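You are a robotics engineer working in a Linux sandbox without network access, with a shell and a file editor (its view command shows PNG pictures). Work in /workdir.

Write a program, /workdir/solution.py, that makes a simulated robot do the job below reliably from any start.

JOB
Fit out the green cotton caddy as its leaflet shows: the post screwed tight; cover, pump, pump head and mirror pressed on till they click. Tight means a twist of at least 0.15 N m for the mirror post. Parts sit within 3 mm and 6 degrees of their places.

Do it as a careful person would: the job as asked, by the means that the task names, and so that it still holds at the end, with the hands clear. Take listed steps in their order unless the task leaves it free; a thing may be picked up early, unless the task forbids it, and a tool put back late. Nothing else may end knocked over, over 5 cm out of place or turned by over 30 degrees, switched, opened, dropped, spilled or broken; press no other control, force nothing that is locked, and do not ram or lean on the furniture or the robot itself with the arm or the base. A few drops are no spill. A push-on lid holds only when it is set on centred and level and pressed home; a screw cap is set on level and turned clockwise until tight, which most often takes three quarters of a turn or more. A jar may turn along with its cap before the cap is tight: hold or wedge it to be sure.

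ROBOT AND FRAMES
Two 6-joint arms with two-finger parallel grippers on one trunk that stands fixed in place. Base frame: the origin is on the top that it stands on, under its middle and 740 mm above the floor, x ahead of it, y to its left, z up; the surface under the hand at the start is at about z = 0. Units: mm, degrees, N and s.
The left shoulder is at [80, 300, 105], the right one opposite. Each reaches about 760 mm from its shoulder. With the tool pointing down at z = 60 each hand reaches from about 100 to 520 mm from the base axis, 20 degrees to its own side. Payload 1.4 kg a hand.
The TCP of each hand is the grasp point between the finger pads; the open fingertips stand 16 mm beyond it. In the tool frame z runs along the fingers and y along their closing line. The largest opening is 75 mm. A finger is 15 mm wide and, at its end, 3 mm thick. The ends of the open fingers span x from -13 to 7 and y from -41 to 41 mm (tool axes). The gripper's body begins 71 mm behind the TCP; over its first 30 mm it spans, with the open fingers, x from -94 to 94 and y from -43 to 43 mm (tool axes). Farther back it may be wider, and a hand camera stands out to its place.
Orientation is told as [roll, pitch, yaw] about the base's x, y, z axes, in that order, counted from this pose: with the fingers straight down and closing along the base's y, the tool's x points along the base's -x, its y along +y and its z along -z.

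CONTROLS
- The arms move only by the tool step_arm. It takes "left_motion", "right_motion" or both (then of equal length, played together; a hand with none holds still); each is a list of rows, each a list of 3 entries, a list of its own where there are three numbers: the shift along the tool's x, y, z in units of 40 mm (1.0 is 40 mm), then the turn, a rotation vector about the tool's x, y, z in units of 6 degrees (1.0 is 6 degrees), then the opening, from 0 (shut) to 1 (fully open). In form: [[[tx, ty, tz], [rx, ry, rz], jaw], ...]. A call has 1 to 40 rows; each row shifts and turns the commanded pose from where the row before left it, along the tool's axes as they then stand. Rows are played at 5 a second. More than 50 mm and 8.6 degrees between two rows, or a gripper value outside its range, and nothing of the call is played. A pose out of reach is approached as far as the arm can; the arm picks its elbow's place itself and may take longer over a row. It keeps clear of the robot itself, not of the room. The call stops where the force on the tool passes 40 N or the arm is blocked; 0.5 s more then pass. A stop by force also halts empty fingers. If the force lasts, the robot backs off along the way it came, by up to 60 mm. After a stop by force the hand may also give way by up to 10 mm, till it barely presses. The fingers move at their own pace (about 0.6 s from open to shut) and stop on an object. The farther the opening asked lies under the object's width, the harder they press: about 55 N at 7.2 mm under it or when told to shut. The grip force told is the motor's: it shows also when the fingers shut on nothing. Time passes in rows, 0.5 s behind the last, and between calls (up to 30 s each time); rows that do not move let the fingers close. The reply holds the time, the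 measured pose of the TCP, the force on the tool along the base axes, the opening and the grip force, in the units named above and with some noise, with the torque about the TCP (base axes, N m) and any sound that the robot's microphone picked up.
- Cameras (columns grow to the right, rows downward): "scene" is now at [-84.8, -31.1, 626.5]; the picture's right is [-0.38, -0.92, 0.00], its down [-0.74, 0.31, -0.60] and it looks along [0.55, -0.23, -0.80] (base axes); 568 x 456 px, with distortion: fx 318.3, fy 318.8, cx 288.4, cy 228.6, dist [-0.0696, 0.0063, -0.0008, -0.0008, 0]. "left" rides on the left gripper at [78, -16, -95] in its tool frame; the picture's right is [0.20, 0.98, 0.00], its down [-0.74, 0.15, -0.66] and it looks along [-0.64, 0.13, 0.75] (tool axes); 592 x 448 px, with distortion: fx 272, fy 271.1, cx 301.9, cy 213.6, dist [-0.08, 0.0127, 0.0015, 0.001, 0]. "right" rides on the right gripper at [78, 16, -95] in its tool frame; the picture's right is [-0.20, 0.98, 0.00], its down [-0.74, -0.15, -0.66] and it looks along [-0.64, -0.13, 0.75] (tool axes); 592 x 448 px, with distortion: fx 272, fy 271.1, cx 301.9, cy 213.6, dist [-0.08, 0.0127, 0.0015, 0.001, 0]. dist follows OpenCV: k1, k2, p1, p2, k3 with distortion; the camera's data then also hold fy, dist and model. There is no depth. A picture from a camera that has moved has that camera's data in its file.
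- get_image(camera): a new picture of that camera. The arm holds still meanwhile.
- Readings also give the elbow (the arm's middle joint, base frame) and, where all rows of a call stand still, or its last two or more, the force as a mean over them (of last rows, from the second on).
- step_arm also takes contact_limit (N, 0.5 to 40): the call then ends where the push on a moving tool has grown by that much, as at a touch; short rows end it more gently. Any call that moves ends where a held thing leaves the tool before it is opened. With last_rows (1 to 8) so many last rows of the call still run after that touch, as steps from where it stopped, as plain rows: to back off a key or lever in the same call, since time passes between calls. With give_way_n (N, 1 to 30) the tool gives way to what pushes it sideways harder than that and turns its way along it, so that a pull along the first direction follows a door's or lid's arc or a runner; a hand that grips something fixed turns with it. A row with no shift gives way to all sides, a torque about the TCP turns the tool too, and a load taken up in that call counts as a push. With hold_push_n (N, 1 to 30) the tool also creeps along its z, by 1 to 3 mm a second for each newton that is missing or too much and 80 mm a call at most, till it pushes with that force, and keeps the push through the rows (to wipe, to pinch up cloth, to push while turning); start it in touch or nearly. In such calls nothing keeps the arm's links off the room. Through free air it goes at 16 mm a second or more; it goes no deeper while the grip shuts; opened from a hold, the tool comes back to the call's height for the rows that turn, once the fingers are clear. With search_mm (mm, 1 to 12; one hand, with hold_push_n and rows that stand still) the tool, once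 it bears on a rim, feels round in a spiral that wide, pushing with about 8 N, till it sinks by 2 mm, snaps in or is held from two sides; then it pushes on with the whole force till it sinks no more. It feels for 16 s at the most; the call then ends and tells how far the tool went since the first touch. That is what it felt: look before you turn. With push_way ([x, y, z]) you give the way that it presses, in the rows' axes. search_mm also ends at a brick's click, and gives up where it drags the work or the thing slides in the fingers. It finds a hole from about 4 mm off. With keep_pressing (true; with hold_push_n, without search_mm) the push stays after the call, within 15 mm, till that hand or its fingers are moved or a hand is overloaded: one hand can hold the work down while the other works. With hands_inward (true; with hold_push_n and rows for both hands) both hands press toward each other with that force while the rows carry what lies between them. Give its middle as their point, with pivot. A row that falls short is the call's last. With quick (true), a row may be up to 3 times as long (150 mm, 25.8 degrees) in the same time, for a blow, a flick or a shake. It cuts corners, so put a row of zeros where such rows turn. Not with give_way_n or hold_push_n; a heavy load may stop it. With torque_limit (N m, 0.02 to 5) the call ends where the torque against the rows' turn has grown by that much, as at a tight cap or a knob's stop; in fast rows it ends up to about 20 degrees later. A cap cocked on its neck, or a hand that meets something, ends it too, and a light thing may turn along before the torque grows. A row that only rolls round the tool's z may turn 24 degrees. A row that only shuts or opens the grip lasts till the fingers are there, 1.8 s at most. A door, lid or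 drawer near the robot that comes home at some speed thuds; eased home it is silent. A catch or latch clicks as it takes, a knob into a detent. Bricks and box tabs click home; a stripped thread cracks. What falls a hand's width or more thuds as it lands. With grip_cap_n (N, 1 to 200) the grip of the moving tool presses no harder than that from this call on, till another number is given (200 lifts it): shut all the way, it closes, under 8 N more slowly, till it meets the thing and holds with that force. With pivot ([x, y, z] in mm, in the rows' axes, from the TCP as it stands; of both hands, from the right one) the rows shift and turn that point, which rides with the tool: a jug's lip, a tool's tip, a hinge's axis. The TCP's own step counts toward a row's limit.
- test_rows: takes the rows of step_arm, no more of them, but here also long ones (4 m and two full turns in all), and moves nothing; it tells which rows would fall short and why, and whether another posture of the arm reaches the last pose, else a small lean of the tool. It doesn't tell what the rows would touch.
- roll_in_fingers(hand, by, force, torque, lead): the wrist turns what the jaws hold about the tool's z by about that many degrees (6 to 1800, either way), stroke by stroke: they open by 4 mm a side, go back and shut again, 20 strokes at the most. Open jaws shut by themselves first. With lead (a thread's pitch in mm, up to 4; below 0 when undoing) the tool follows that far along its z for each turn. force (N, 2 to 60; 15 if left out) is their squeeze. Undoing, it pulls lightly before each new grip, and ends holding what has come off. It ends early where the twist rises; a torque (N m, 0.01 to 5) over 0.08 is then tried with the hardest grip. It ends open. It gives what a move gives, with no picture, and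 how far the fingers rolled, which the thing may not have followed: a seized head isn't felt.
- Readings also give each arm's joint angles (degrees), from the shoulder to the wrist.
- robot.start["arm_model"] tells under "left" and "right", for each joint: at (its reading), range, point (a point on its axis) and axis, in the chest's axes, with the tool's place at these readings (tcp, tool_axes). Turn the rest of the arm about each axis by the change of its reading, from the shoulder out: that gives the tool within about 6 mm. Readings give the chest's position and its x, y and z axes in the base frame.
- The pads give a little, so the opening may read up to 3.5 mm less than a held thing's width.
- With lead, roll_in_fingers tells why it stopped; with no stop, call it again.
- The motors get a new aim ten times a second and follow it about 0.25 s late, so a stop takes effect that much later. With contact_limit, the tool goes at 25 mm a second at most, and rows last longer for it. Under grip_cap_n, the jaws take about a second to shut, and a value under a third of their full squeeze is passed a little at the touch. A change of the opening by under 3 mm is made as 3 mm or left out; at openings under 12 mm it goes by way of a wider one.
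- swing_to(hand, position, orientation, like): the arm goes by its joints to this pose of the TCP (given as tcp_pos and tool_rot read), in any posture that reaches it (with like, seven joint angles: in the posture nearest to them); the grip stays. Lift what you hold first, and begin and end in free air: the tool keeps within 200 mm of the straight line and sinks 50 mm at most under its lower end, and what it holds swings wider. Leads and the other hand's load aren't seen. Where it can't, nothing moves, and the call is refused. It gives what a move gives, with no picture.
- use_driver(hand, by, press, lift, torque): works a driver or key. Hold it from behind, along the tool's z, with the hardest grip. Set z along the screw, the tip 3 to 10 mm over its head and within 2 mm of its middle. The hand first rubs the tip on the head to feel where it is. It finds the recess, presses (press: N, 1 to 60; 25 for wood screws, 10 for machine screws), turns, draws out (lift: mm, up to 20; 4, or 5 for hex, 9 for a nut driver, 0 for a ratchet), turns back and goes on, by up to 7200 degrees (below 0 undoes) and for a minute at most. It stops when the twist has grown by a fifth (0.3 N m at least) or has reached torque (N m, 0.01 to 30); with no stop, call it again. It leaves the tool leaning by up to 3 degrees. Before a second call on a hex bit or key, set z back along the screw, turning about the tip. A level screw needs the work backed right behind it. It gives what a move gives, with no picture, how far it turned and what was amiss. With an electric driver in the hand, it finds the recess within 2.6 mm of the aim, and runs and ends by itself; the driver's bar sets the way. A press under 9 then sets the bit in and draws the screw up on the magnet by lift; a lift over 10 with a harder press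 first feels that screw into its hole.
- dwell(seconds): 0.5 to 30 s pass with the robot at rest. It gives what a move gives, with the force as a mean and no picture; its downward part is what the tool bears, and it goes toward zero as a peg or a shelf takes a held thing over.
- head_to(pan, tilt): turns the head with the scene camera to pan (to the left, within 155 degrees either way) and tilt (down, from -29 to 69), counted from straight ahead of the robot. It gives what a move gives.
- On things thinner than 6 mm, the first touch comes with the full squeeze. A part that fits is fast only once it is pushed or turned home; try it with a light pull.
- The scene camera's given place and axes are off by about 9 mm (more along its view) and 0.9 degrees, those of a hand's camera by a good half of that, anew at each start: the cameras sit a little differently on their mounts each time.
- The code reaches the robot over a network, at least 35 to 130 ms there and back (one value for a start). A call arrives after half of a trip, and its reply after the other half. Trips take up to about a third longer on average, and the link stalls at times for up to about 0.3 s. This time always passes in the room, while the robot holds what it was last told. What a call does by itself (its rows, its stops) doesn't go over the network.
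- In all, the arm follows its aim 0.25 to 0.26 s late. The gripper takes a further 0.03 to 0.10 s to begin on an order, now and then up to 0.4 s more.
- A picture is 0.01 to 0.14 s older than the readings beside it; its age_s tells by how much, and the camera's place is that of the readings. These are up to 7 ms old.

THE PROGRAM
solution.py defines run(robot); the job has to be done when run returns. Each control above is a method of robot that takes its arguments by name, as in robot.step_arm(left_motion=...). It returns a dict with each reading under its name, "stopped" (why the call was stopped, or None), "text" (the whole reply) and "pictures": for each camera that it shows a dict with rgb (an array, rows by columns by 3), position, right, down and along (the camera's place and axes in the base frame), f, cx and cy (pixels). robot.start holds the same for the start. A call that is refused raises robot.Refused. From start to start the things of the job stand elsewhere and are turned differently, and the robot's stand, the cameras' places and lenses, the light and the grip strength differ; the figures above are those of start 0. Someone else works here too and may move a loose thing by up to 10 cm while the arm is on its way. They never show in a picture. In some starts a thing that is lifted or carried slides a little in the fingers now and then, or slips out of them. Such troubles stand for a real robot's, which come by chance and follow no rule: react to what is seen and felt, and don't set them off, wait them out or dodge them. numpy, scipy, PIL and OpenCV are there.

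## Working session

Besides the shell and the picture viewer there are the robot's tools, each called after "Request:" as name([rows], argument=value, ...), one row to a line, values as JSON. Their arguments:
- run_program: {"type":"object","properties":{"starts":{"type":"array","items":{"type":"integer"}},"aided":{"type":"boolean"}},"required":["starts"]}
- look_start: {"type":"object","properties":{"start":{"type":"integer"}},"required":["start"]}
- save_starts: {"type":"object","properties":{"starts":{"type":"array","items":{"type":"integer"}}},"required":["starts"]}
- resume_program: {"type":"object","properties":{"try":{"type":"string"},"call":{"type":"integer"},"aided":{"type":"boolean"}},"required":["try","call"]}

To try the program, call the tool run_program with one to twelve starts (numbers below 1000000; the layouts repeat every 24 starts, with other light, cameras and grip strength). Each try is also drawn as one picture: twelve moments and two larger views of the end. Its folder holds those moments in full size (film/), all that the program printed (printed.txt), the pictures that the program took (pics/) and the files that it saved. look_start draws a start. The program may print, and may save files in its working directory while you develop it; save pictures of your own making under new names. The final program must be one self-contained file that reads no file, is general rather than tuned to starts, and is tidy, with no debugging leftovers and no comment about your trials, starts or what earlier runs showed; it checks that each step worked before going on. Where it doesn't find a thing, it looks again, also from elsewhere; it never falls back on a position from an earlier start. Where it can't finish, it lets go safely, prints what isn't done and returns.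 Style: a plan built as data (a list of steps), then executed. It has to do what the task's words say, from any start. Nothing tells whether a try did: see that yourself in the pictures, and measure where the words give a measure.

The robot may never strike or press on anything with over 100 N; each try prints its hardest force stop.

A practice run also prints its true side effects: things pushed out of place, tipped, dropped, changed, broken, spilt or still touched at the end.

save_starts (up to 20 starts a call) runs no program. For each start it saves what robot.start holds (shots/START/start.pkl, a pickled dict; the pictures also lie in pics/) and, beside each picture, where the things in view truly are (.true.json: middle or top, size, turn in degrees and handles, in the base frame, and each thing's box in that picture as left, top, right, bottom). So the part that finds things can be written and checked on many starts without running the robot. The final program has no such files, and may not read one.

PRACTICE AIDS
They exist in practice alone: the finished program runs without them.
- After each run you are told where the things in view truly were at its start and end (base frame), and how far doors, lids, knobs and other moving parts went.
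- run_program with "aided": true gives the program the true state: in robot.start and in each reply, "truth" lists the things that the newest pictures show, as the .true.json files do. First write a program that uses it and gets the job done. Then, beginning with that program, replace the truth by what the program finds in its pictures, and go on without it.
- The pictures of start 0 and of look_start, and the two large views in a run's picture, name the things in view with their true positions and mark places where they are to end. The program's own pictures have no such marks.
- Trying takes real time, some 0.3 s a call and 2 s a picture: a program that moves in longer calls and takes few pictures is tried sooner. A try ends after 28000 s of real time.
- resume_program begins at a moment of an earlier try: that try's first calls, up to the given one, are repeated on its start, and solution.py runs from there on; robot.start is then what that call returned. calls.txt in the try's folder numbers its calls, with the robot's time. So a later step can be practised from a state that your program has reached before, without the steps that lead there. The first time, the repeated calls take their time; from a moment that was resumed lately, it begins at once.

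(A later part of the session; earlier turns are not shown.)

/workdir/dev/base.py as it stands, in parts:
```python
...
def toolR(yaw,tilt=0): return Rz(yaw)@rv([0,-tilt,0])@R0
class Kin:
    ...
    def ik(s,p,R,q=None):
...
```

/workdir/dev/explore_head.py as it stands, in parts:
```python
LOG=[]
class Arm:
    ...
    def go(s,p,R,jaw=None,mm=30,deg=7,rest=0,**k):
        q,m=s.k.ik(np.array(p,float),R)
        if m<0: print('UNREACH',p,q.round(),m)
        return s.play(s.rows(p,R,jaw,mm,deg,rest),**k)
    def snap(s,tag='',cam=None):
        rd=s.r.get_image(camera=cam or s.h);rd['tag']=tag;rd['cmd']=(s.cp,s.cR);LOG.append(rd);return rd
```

View /workdir/v/a.png

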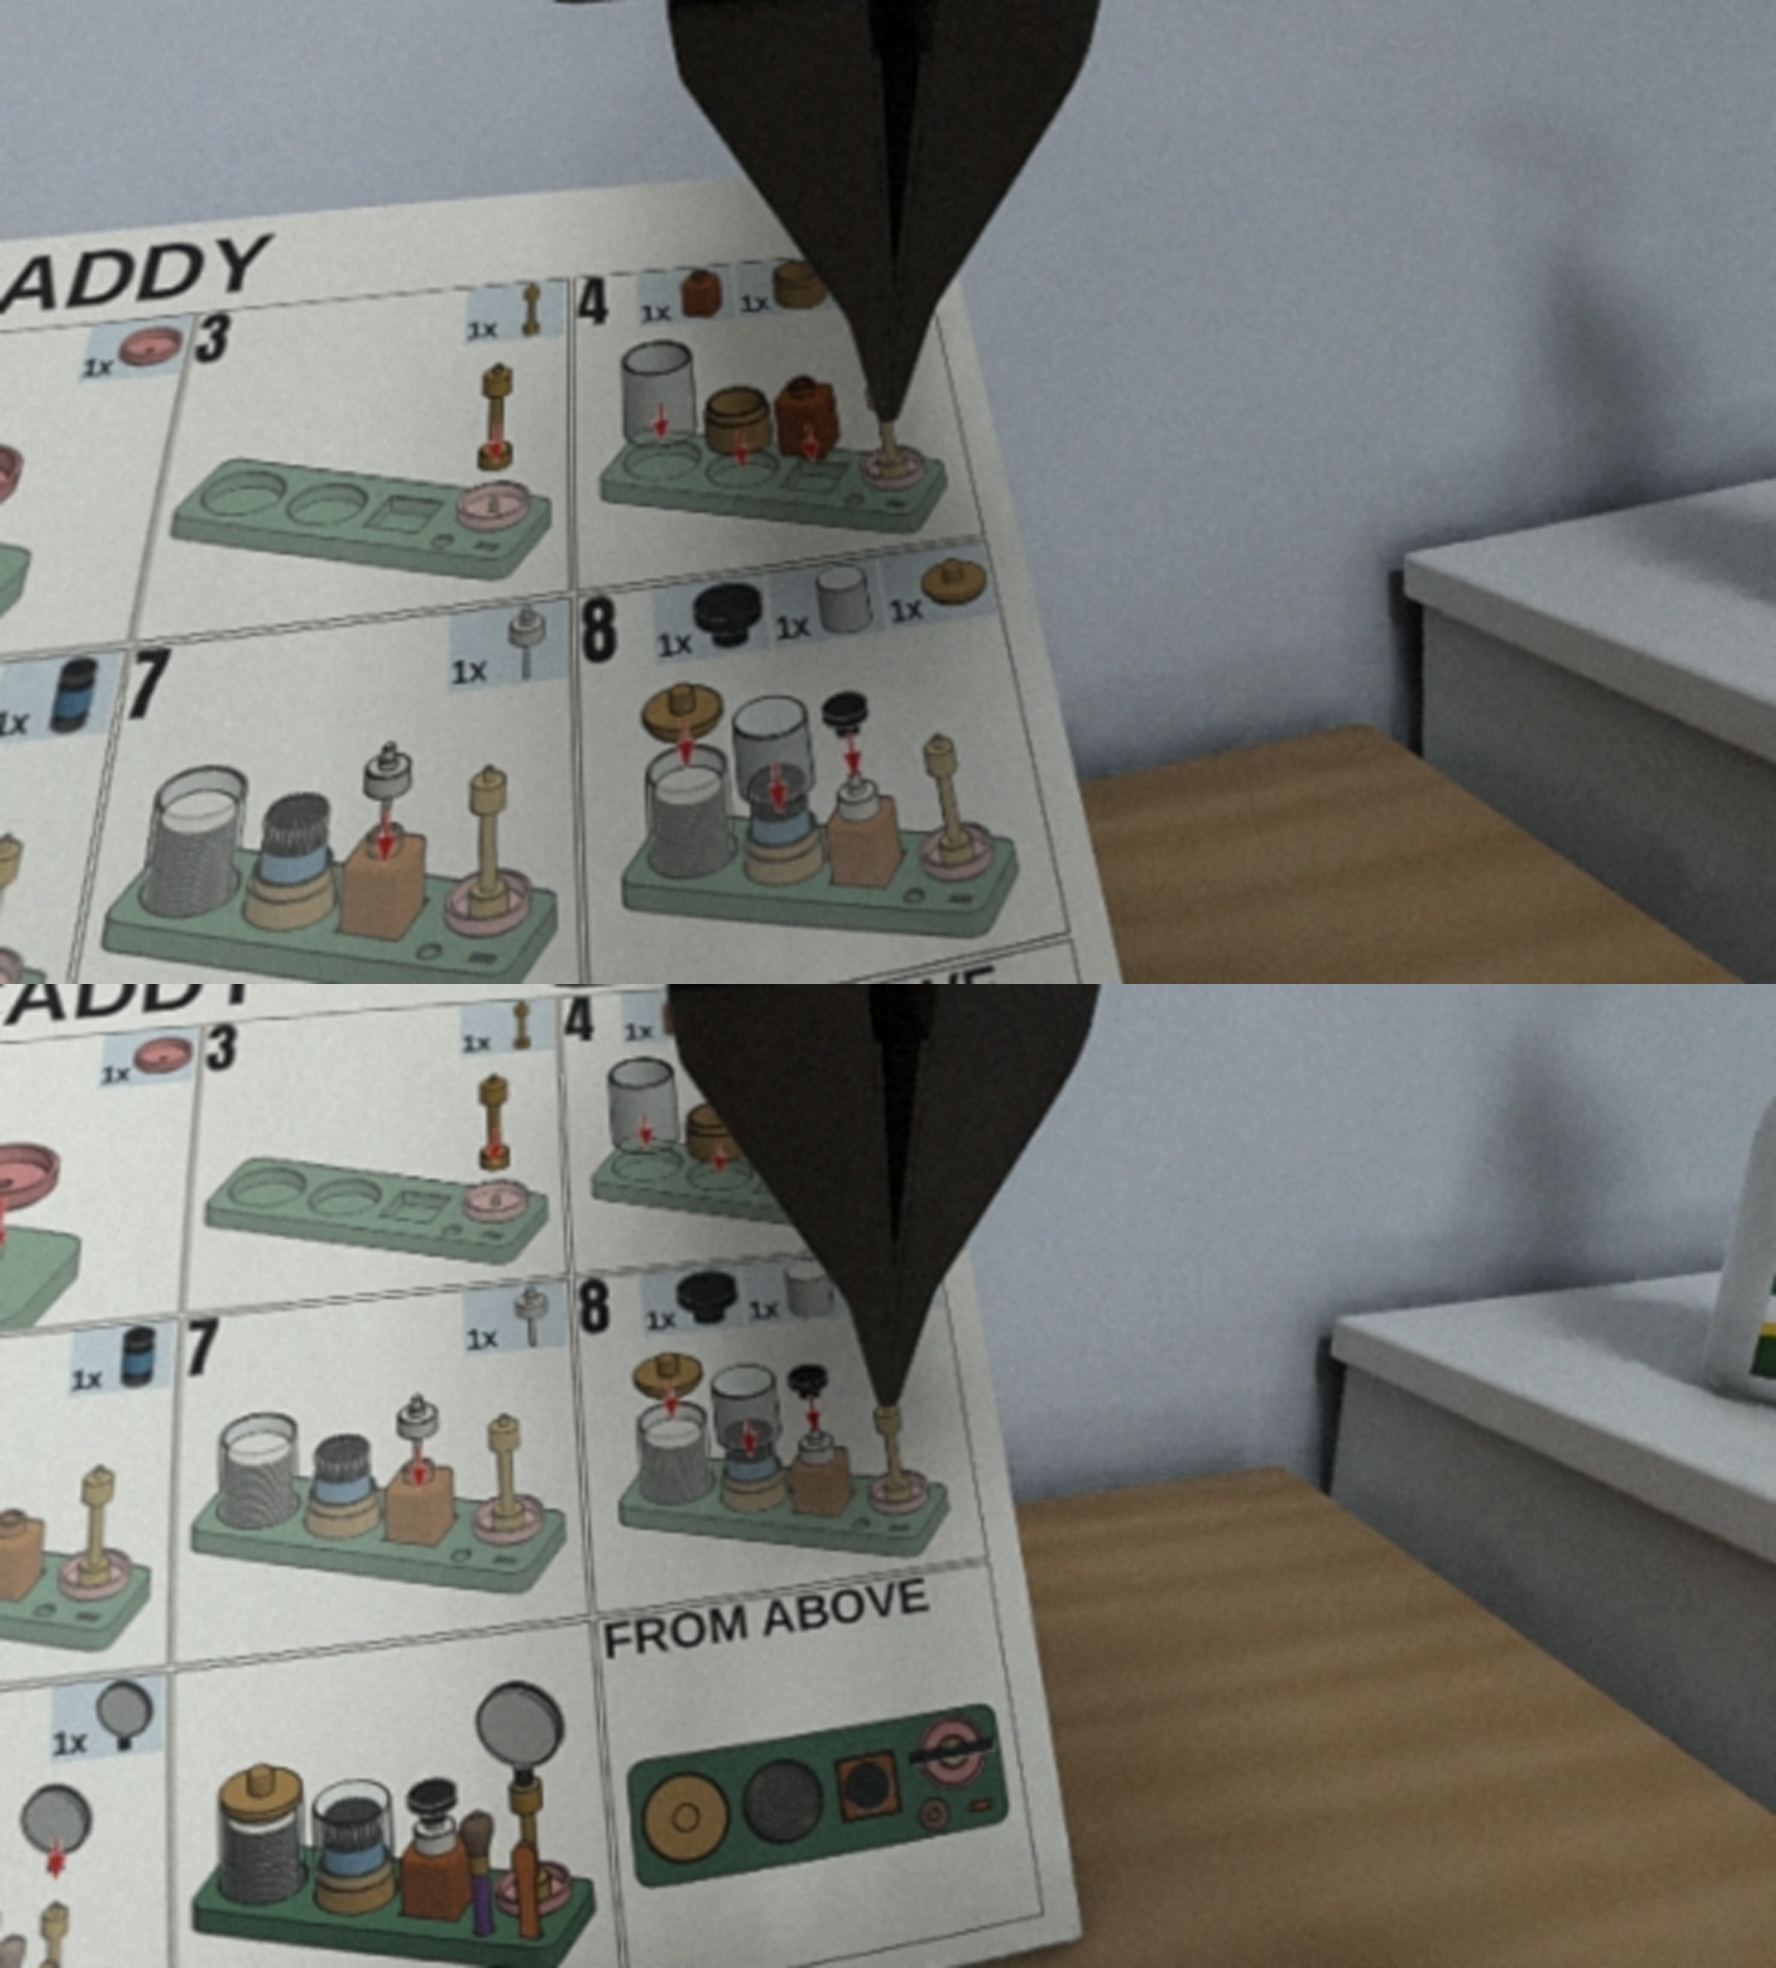

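View /workdir/v/b.png

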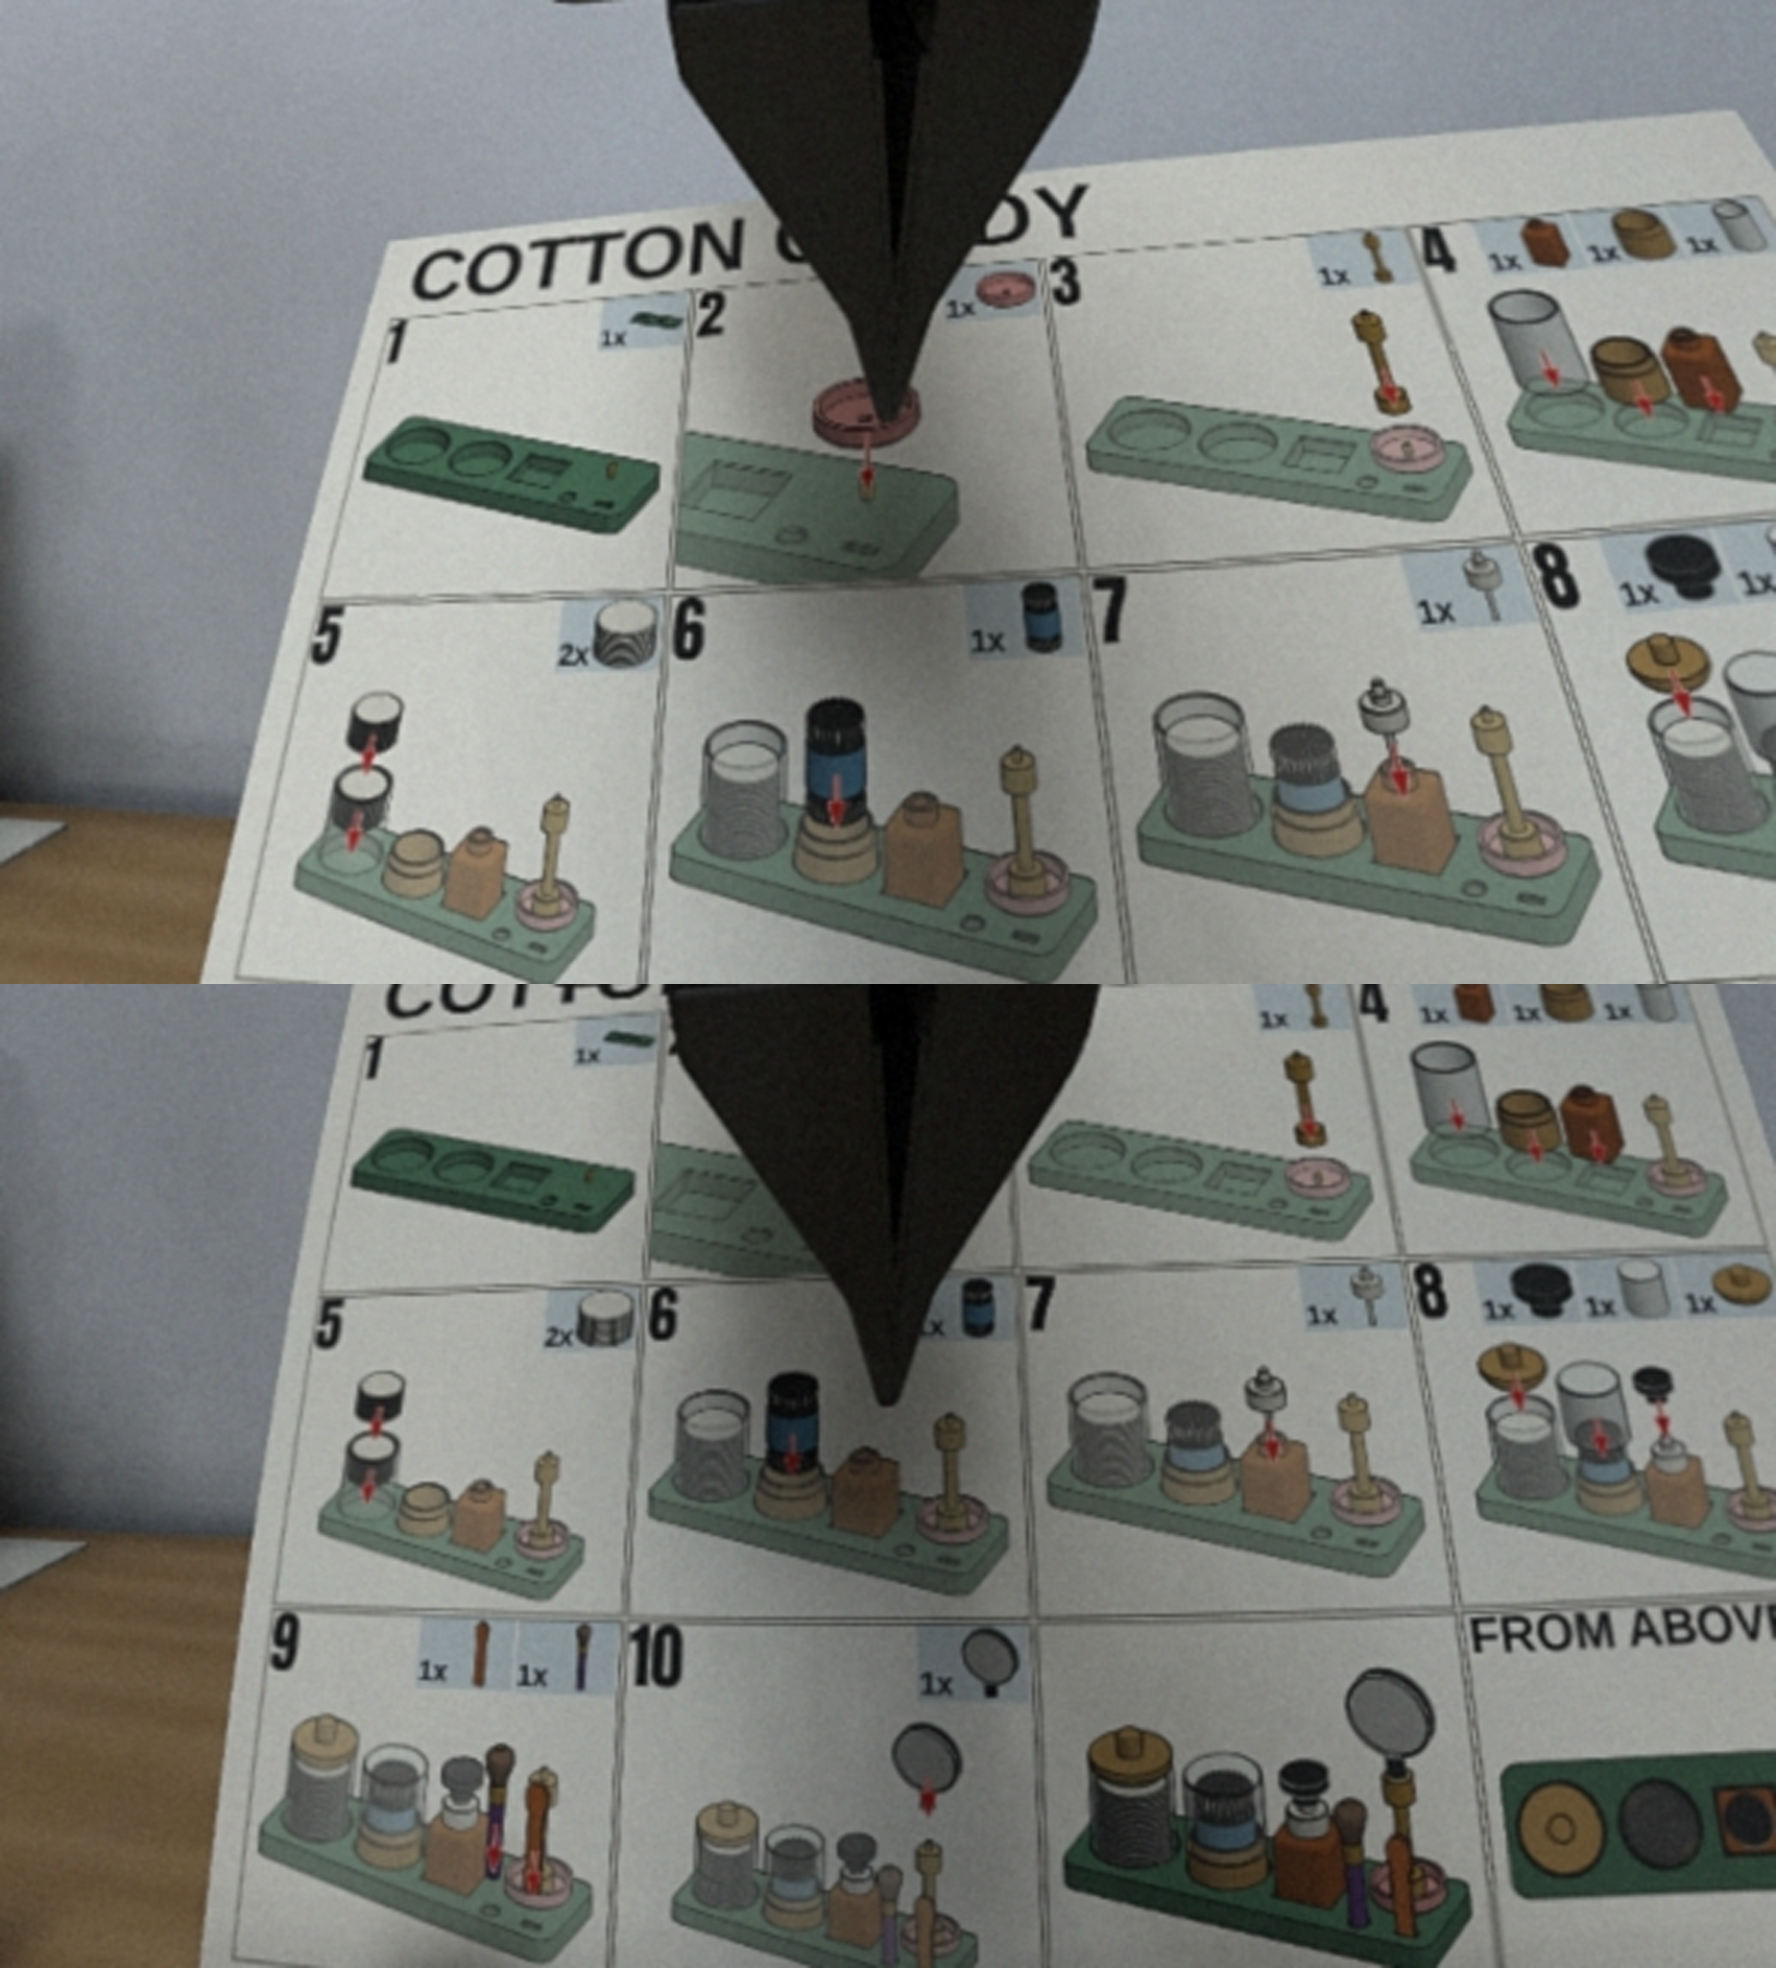

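```bash
cd /workdir; cat > dev/e2.py <<'E'
def run(robot):
    T={}
    for t in robot.start['truth']: T[t['name']+('2' if t['name'] in T else '')]=np.array(t['centre'])
    R=Arm(robot,'right');L=Arm(robot,'left')
    R.go([200,-520,220],toolR(0,25),1)
    R.go([330,-330,230],toolR(0,25),1)
    def az(A,p): 
        b=A.k.pt[0];return np.degrees(np.arctan2(p[1]-b[1],p[0]-b[0]))
    def view(A,n,tilt,d,dy=0,p=None):
        p=T[n] if p is None else np.array(p,float);M=toolR(az(A,p)+dy,tilt);q=p-d*M[:,2]
        if q[2]<115:q=p-(115-p[2])/-M[2,2]*M[:,2]
        if A.k.ik(q,M)[1]<0: print('skip',n,tilt);return
        A.go(q,M,rest=1);A.snap(f'{n} {tilt}')
    for n in ['swivel mirror','cream spatula','face brush','toner pump']:
        p=T[n]
        for tilt,dy in [(25,0),(25,-60)]:
            M=toolR(az(R,p)+dy,tilt); view(R,n,tilt,(165-p[2])/.9,dy)
    R.go([330,-330,200],toolR(0,25),1)
    for n in ['pump head','bud cover','ring dish','mirror post','bud pot']:
        for tilt in [15,40]: view(R,n,tilt,110 if n!='mirror post' else 120)
    for p in [(245,-240,32),(255,-180,32),(270,-100,32)]:
        for tilt in [0,30]: view(R,'caddy',tilt,90,p=p)
    R.go([300,-300,200],toolR(0,25),1)
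    L.go([330,250,200],toolR(0,25),1)
    for n in ['toner bottle','cotton bud bundle','cotton pad stack2','tube lid','pad tube']:
        for tilt in [15,40]: view(L,n,tilt,110)
    # the grippers look at each other
    L.go([330,130,230],toolR(-90,50),1)
    R.go([330,-110,160],toolR(0,0),1,rest=1);L.snap('hand side')
    R.go([330,-110,160],toolR(80,0),.3,rest=3);L.snap('hand front')
    R.go([330,-110,160],toolR(-40,0),.3,rest=1);L.snap('hand back')
    pickle.dump(LOG,open('log.pkl','wb'))
E
cat dev/base.py dev/explore_head.py dev/e2.py > solution.py
```

```text
(no output)
```

Request:
run_program(starts=[0], aided=true)

```text
start 0: the program ran to its end; ended at 88 s after 78 calls; force stops 0; side effects: none; picture: runs/004_start0/film.png
truly, at the start (base frame, mm): caddy base middle [257.0, -157.0, 16.0], turned -101.0 degrees; ring dish middle [370.0, -285.0, 7.0], turned -92.0 degrees; pad tube middle [263.0, 45.0, 39.0], turned -94.0 degrees; bud pot middle [414.0, -132.0, 20.0], turned -55.0 degrees; toner bottle middle [484.0, 115.0, 35.0], turned -83.0 degrees; cotton pad stack middle [222.0, 144.0, 15.0], turned -63.0 degrees; cotton pad stack middle [377.0, 137.0, 15.0], turned -98.0 degrees; cotton bud bundle middle [477.0, -35.0, 36.0], turned -128.0 degrees; tube lid middle [388.0, 21.0, 14.0], turned -83.0 degrees; face brush middle [313.0, -406.0, 78.0], turned -105.0 degrees; cream spatula middle [361.0, -419.0, 68.0], turned -15.0 degrees; mirror post middle [373.0, -213.0, 49.0], turned -81.0 degrees; toner pump middle [264.0, -392.0, 39.0], turned -105.0 degrees; bud cover middle [465.0, -240.0, 27.0], turned -98.0 degrees; pump head middle [479.0, -308.0, 11.0], turned -89.0 degrees; swivel mirror middle [416.0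, -434.0, 84.0], turned -105.0 degrees
truly, at the end (base frame, mm): caddy base middle [257.0, -157.0, 16.0], turned -101.0 degrees; ring dish middle [370.0, -285.0, 7.0], turned -92.0 degrees; pad tube middle [263.0, 45.0, 39.0], turned -94.0 degrees; bud pot middle [414.0, -132.0, 20.0], turned -55.0 degrees; toner bottle middle [484.0, 115.0, 35.0], turned -83.0 degrees; cotton pad stack middle [222.0, 144.0, 15.0], turned -63.0 degrees; cotton pad stack middle [377.0, 137.0, 15.0], turned -98.0 degrees; cotton bud bundle middle [477.0, -35.0, 36.0], turned -128.0 degrees; tube lid middle [388.0, 21.0, 14.0], turned -83.0 degrees; face brush middle [313.0, -406.0, 78.0], turned -105.0 degrees; cream spatula middle [361.0, -419.0, 68.0], turned -15.0 degrees; mirror post middle [373.0, -213.0, 49.0], turned -81.0 degrees; toner pump middle [264.0, -392.0, 39.0], turned -105.0 degrees; bud cover middle [465.0, -240.0, 27.0], turned -98.0 degrees; pump head middle [479.0, -308.0, 11.0], turned -89.0 degrees; swivel mirror middle [416.0, -434.0, 84.0], turned -105.0 degrees
126.3] err [-1.3 -2.8 -0.1] [-0.2 -0.1 -0.4] F [-5.4, -3.9, -3.4] w 74.9 None []
right t 44.5 cmd [ 342.  -166.2  115. ] err [1.6 1.2 1.3] [-0.2  0.9 -0.2] F [3.7, 1.3, 2.6] w 74.9 None []
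right t 46.6 cmd [ 245. -240.  122.] err [-1.2  0.6 -0.9] [-0.   0.1  0.1] F [-2.5, -0.6, -2.1] w 74.9 None []
right t 48.4 cmd [ 199.4 -254.8  115. ] err [7.2 3.9 3.7] [-1.5  5.3  0.1] F [4.0, -2.3, 3.6] w 74.9 None []
right t 50.3 cmd [ 255. -180.  122.] err [ 6.4  1.7 -5.3] [-1.5  4.4 -0.5] F [-1.2, -1.3, -1.7] w 74.9 None []
right t 52.1 cmd [ 214.2 -205.1  115. ] err [ 7.2  3.5 -0.9] [-1.8  5.2 -0. ] F [1.8, 1.1, 1.8] w 74.9 None []
right t 54.0 cmd [ 270. -100.  122.] err [ 7.3  0.6 -8.2] [-1.4  4.4 -0.6] F [-4.3, -4.1, -3.0] w 74.9 None []
right t 55.9 cmd [ 235.3 -133.1  115. ] err [ 7.9  3.9 -4.6] [-1.9  5.   0. ] F [1.2, 1.9, 2.3] w 74.9 None []
right t 57.9 cmd [ 300. -300.  200.] err [12.8  6.8 -8.3] [-1.5  4.6  0.8] F [-3.6, 1.2, -4.8] w 74.9 None []
left t 59.3 cmd [330. 250. 200.] err [1.6 0.2 1.1] [-0.3  0.6 -0.1] F [2.6, 0.5, 2.9] w 74.9 None []
left t 61.6 cmd [457.9 126.4 141.3] err [-0.   2.8  2.3] [ 0.2 -0.4  0.9] F [-6.3, 2.3, -2.5] w 74.9 None []
left t 63.3 cmd [419.2 143.3 119.3] err [ 1.6  0.  -1.6] [0.2 0.6 0.2] F [4.0, -1.8, 1.5] w 74.9 None []
skip cotton bud bundle 15
left t 65.1 cmd [421.9   9.3 120.3] err [-0.9  2.7  1.1] [-0.3 -0.4  0.5] F [-3.8, 3.3, -1.1] w 74.9 None []
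left t 67.2 cmd [351.7 150.  121.3] err [ 2.4 -2.  -1. ] [ 0.1 -0.  -0.1] F [2.3, -2.1, 0.0] w 74.9 None []
left t 68.9 cmd [302.4 175.4 115. ] err [ 0.9 -0.7  1.4] [ 0.1  0.6 -0.1] F [2.0, -1.5, 3.6] w 74.9 None []
left t 70.9 cmd [366.3  39.4 120.3] err [-0.1  3.2  2.2] [ 0.2 -0.5  0.6] F [-4.1, 4.7, -3.0] w 74.9 None []
left t 72.6 cmd [323.5  75.9 115. ] err [ 1.  -1.4 -0.3] [0.5 0.5 0.5] F [3.1, -3.0, 3.0] w 74.9 None []
left t 74.3 cmd [245.3  67.3 145.3] err [-0.6  2.5 -0.5] [ 0.  -0.4  0.3] F [-2.2, 4.5, -2.9] w 74.9 None []
left t 75.9 cmd [219.  100.3 123.3] err [ 0.4  0.6 -0.1] [0.4 0.3 0.3] F [2.6, -2.5, 2.7] w 74.9 None []
left t 77.8 cmd [330. 130. 230.] err [-2.6  0.6 -2.6] [ 0.7 -0.1  0.3] F [-3.4, -1.6, -3.9] w 74.9 None []
right t 79.8 cmd [ 330. -110.  160.] err [  6.5 -21.4  -9.2] [-1.4  0.9  0.1] F [-2.8, -2.0, -1.6] w 74.9 None []
right t 83.5 cmd [ 330. -110.  160.] err [  7.9 -18.8 -12. ] [-2.1  2.  -0.5] F [4.3, 2.7, 1.8] w 22.6 None []
right t 88.0 cmd [ 330. -110.  160.] err [  6.8 -17.5 -12.4] [-1.7  2.2  0.5] F [4.3, 2.5, 1.7] w 22.6 None []
```

```bash
cd /workdir; cat > dev/sheet.py <<'E'
import sys,pickle,cv2,numpy as np
def sheet(ims,tags,cols,out,scale=1,gain=1.3):
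    o=[]
    for im,t in zip(ims,tags):
        im=cv2.resize(im,None,fx=scale,fy=scale,interpolation=cv2.INTER_CUBIC if scale>1 else cv2.INTER_AREA)
        im=np.clip(im*float(gain),0,255).astype(np.uint8).copy()
        cv2.putText(im,t,(3,14),0,.5,(0,255,255),1);o.append(im)
    H=max(i.shape[0] for i in o);W=max(i.shape[1] for i in o)
    o=[cv2.copyMakeBorder(i,0,H-i.shape[0],0,W-i.shape[1],0) for i in o]
    while len(o)%cols:o.append(o[0]*0)
    cv2.imwrite(out,np.vstack([np.hstack(o[i:i+cols]) for i in range(0,len(o),cols)]))
E
python3 - <<'E'
import sys; sys.path.insert(0,'dev')
from sheet import *
L=pickle.load(open('runs/004_start0/log.pkl','rb'))
g=lambda l:list(l['pictures'].values())[0]['rgb'][::-1,::-1,::-1]
print([(i,l['tag']) for i,l in enumerate(L)])
sheet([g(l)[130:,100:500] for l in L[:16]],[f"{i} {l['tag']}" for i,l in enumerate(L)],4,'v/a.png',1.2)
sheet([g(l) for l in L[-3:]],[l['tag'] for l in L[-3:]],3,'v/b.png',1,2)
E
sed -n 20,26p runs/004_start0/printed.txt
```

```text
[(0, 'swivel mirror 25'), (1, 'swivel mirror 25'), (2, 'cream spatula 25'), (3, 'cream spatula 25'), (4, 'face brush 25'), (5, 'face brush 25'), (6, 'toner pump 25'), (7, 'toner pump 25'), (8, 'pump head 15'), (9, 'pump head 40'), (10, 'bud cover 15'), (11, 'bud cover 40'), (12, 'ring dish 15'), (13, 'ring dish 40'), (14, 'mirror post 15'), (15, 'mirror post 40'), (16, 'bud pot 15'), (17, 'bud pot 40'), (18, 'caddy 0'), (19, 'caddy 30'), (20, 'caddy 0'), (21, 'caddy 30'), (22, 'caddy 0'), (23, 'caddy 30'), (24, 'toner bottle 15'), (25, 'toner bottle 40'), (26, 'cotton bud bundle 40'), (27, 'cotton pad stack2 15'), (28, 'cotton pad stack2 40'), (29, 'tube lid 15'), (30, 'tube lid 40'), (31, 'pad tube 15'), (32, 'pad tube 40'), (33, 'hand side'), (34, 'hand front'), (35, 'hand back')]
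right t 42.9 cmd [ 388.3 -144.2  126.3] err [-1.3 -2.8 -0.1] [-0.2 -0.1 -0.4] F [-5.4, -3.9, -3.4] w 74.9 None []
right t 44.5 cmd [ 342.  -166.2  115. ] err [1.6 1.2 1.3] [-0.2  0.9 -0.2] F [3.7, 1.3, 2.6] w 74.9 None []
right t 46.6 cmd [ 245. -240.  122.] err [-1.2  0.6 -0.9] [-0.   0.1  0.1] F [-2.5, -0.6, -2.1] w 74.9 None []
right t 48.4 cmd [ 199.4 -254.8  115. ] err [7.2 3.9 3.7] [-1.5  5.3  0.1] F [4.0, -2.3, 3.6] w 74.9 None []
right t 50.3 cmd [ 255. -180.  122.] err [ 6.4  1.7 -5.3] [-1.5  4.4 -0.5] F [-1.2, -1.3, -1.7] w 74.9 None []
right t 52.1 cmd [ 214.2 -205.1  115. ] err [ 7.2  3.5 -0.9] [-1.8  5.2 -0. ] F [1.8, 1.1, 1.8] w 74.9 None []
right t 54.0 cmd [ 270. -100.  122.] err [ 7.3  0.6 -8.2] [-1.4  4.4 -0.6] F [-4.3, -4.1, -3.0] w 74.9 None []
```

View /workdir/v/a.png

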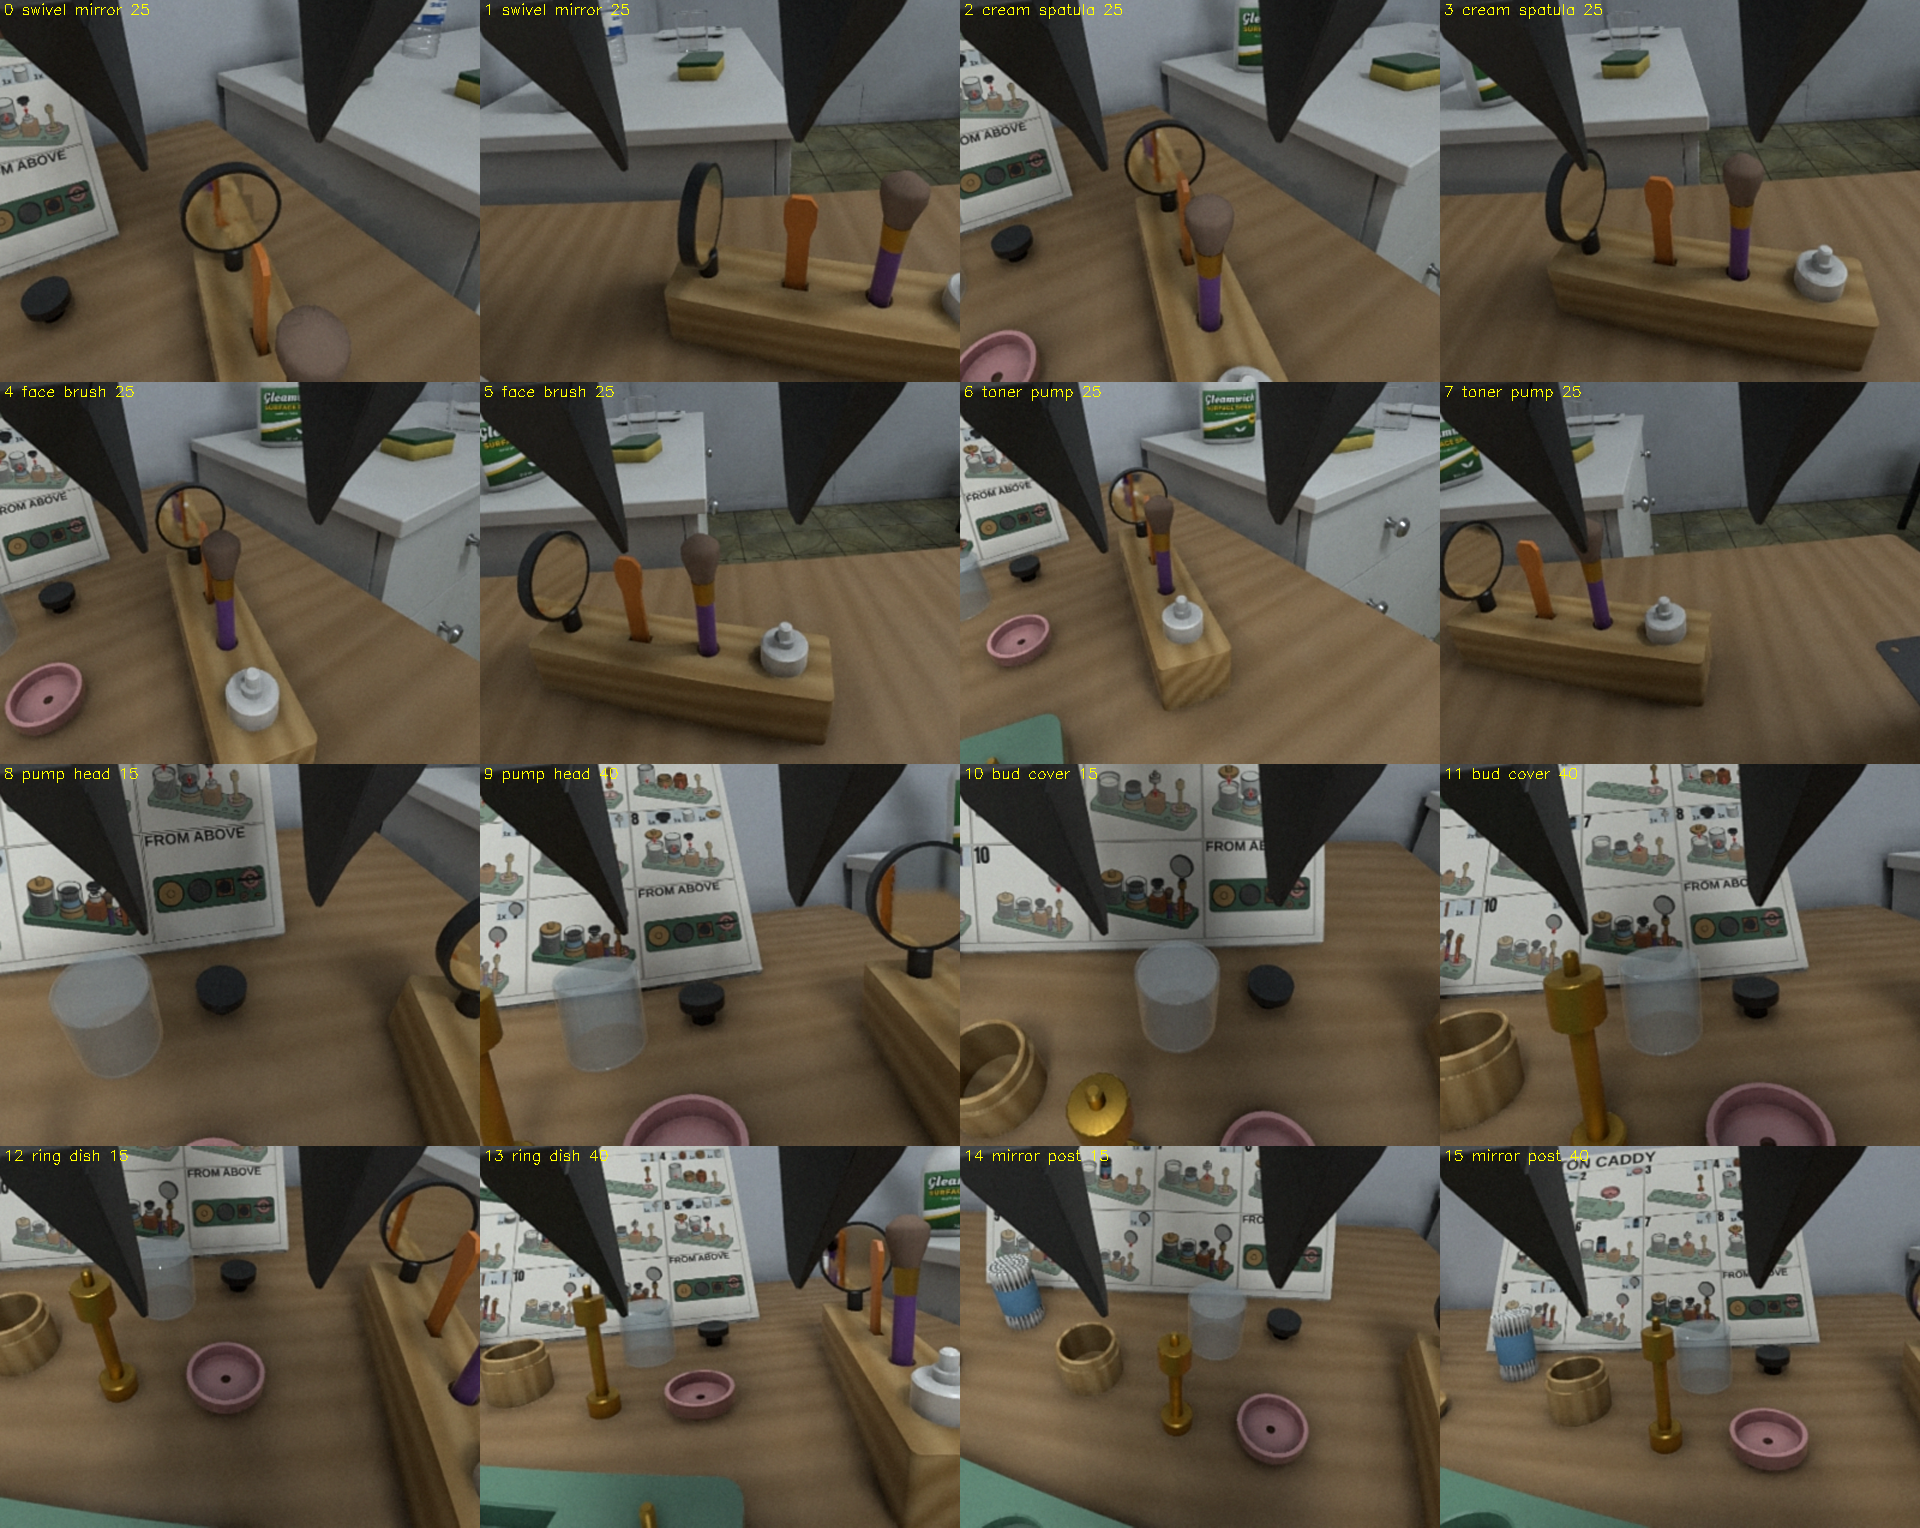

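View /workdir/v/b.png

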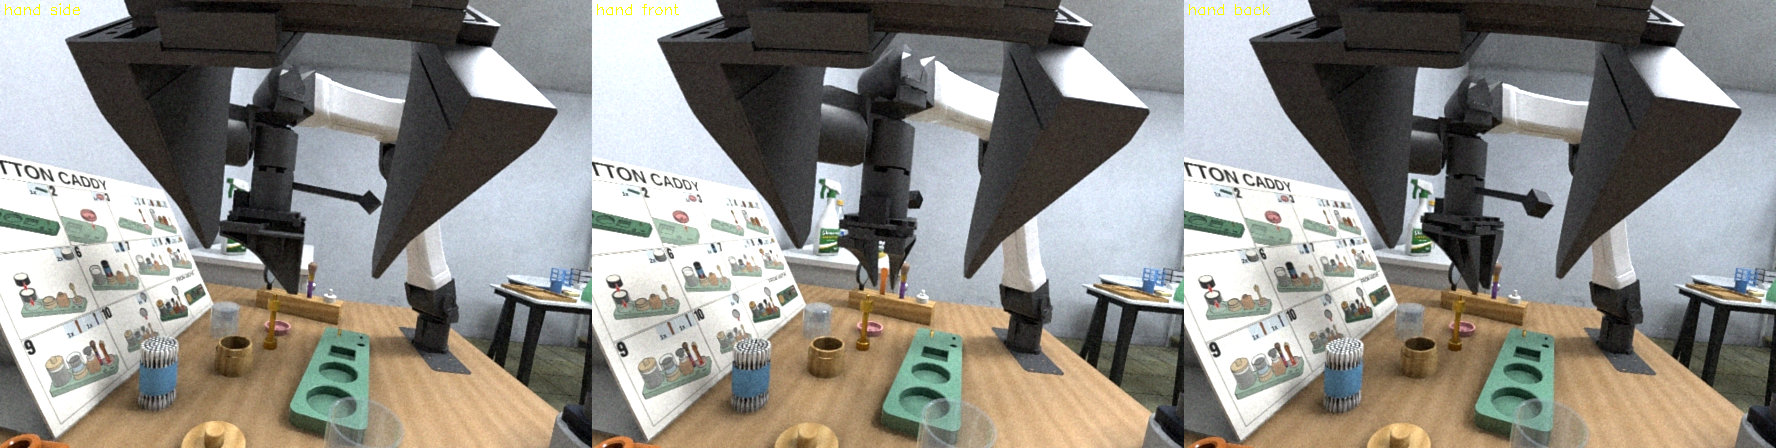

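```bash
cd /workdir; python3 - <<'E'
import sys; sys.path.insert(0,'dev')
from sheet import *
L=pickle.load(open('runs/004_start0/log.pkl','rb'))
g=lambda l:list(l['pictures'].values())[0]['rgb'][::-1,::-1,::-1]
sheet([g(l)[150:] for l in L[18:24]],[f"{i+18} {l['tag']}" for i,l in enumerate(L[18:24])],2,'v/a.png',1.5)
ii=[16,17]+list(range(24,33))
sheet([g(L[i])[220:420,190:390] for i in ii],[f"{i} {L[i]['tag']}" for i in ii],4,'v/b.png',2.2)
E
```

```text
(no output)
```

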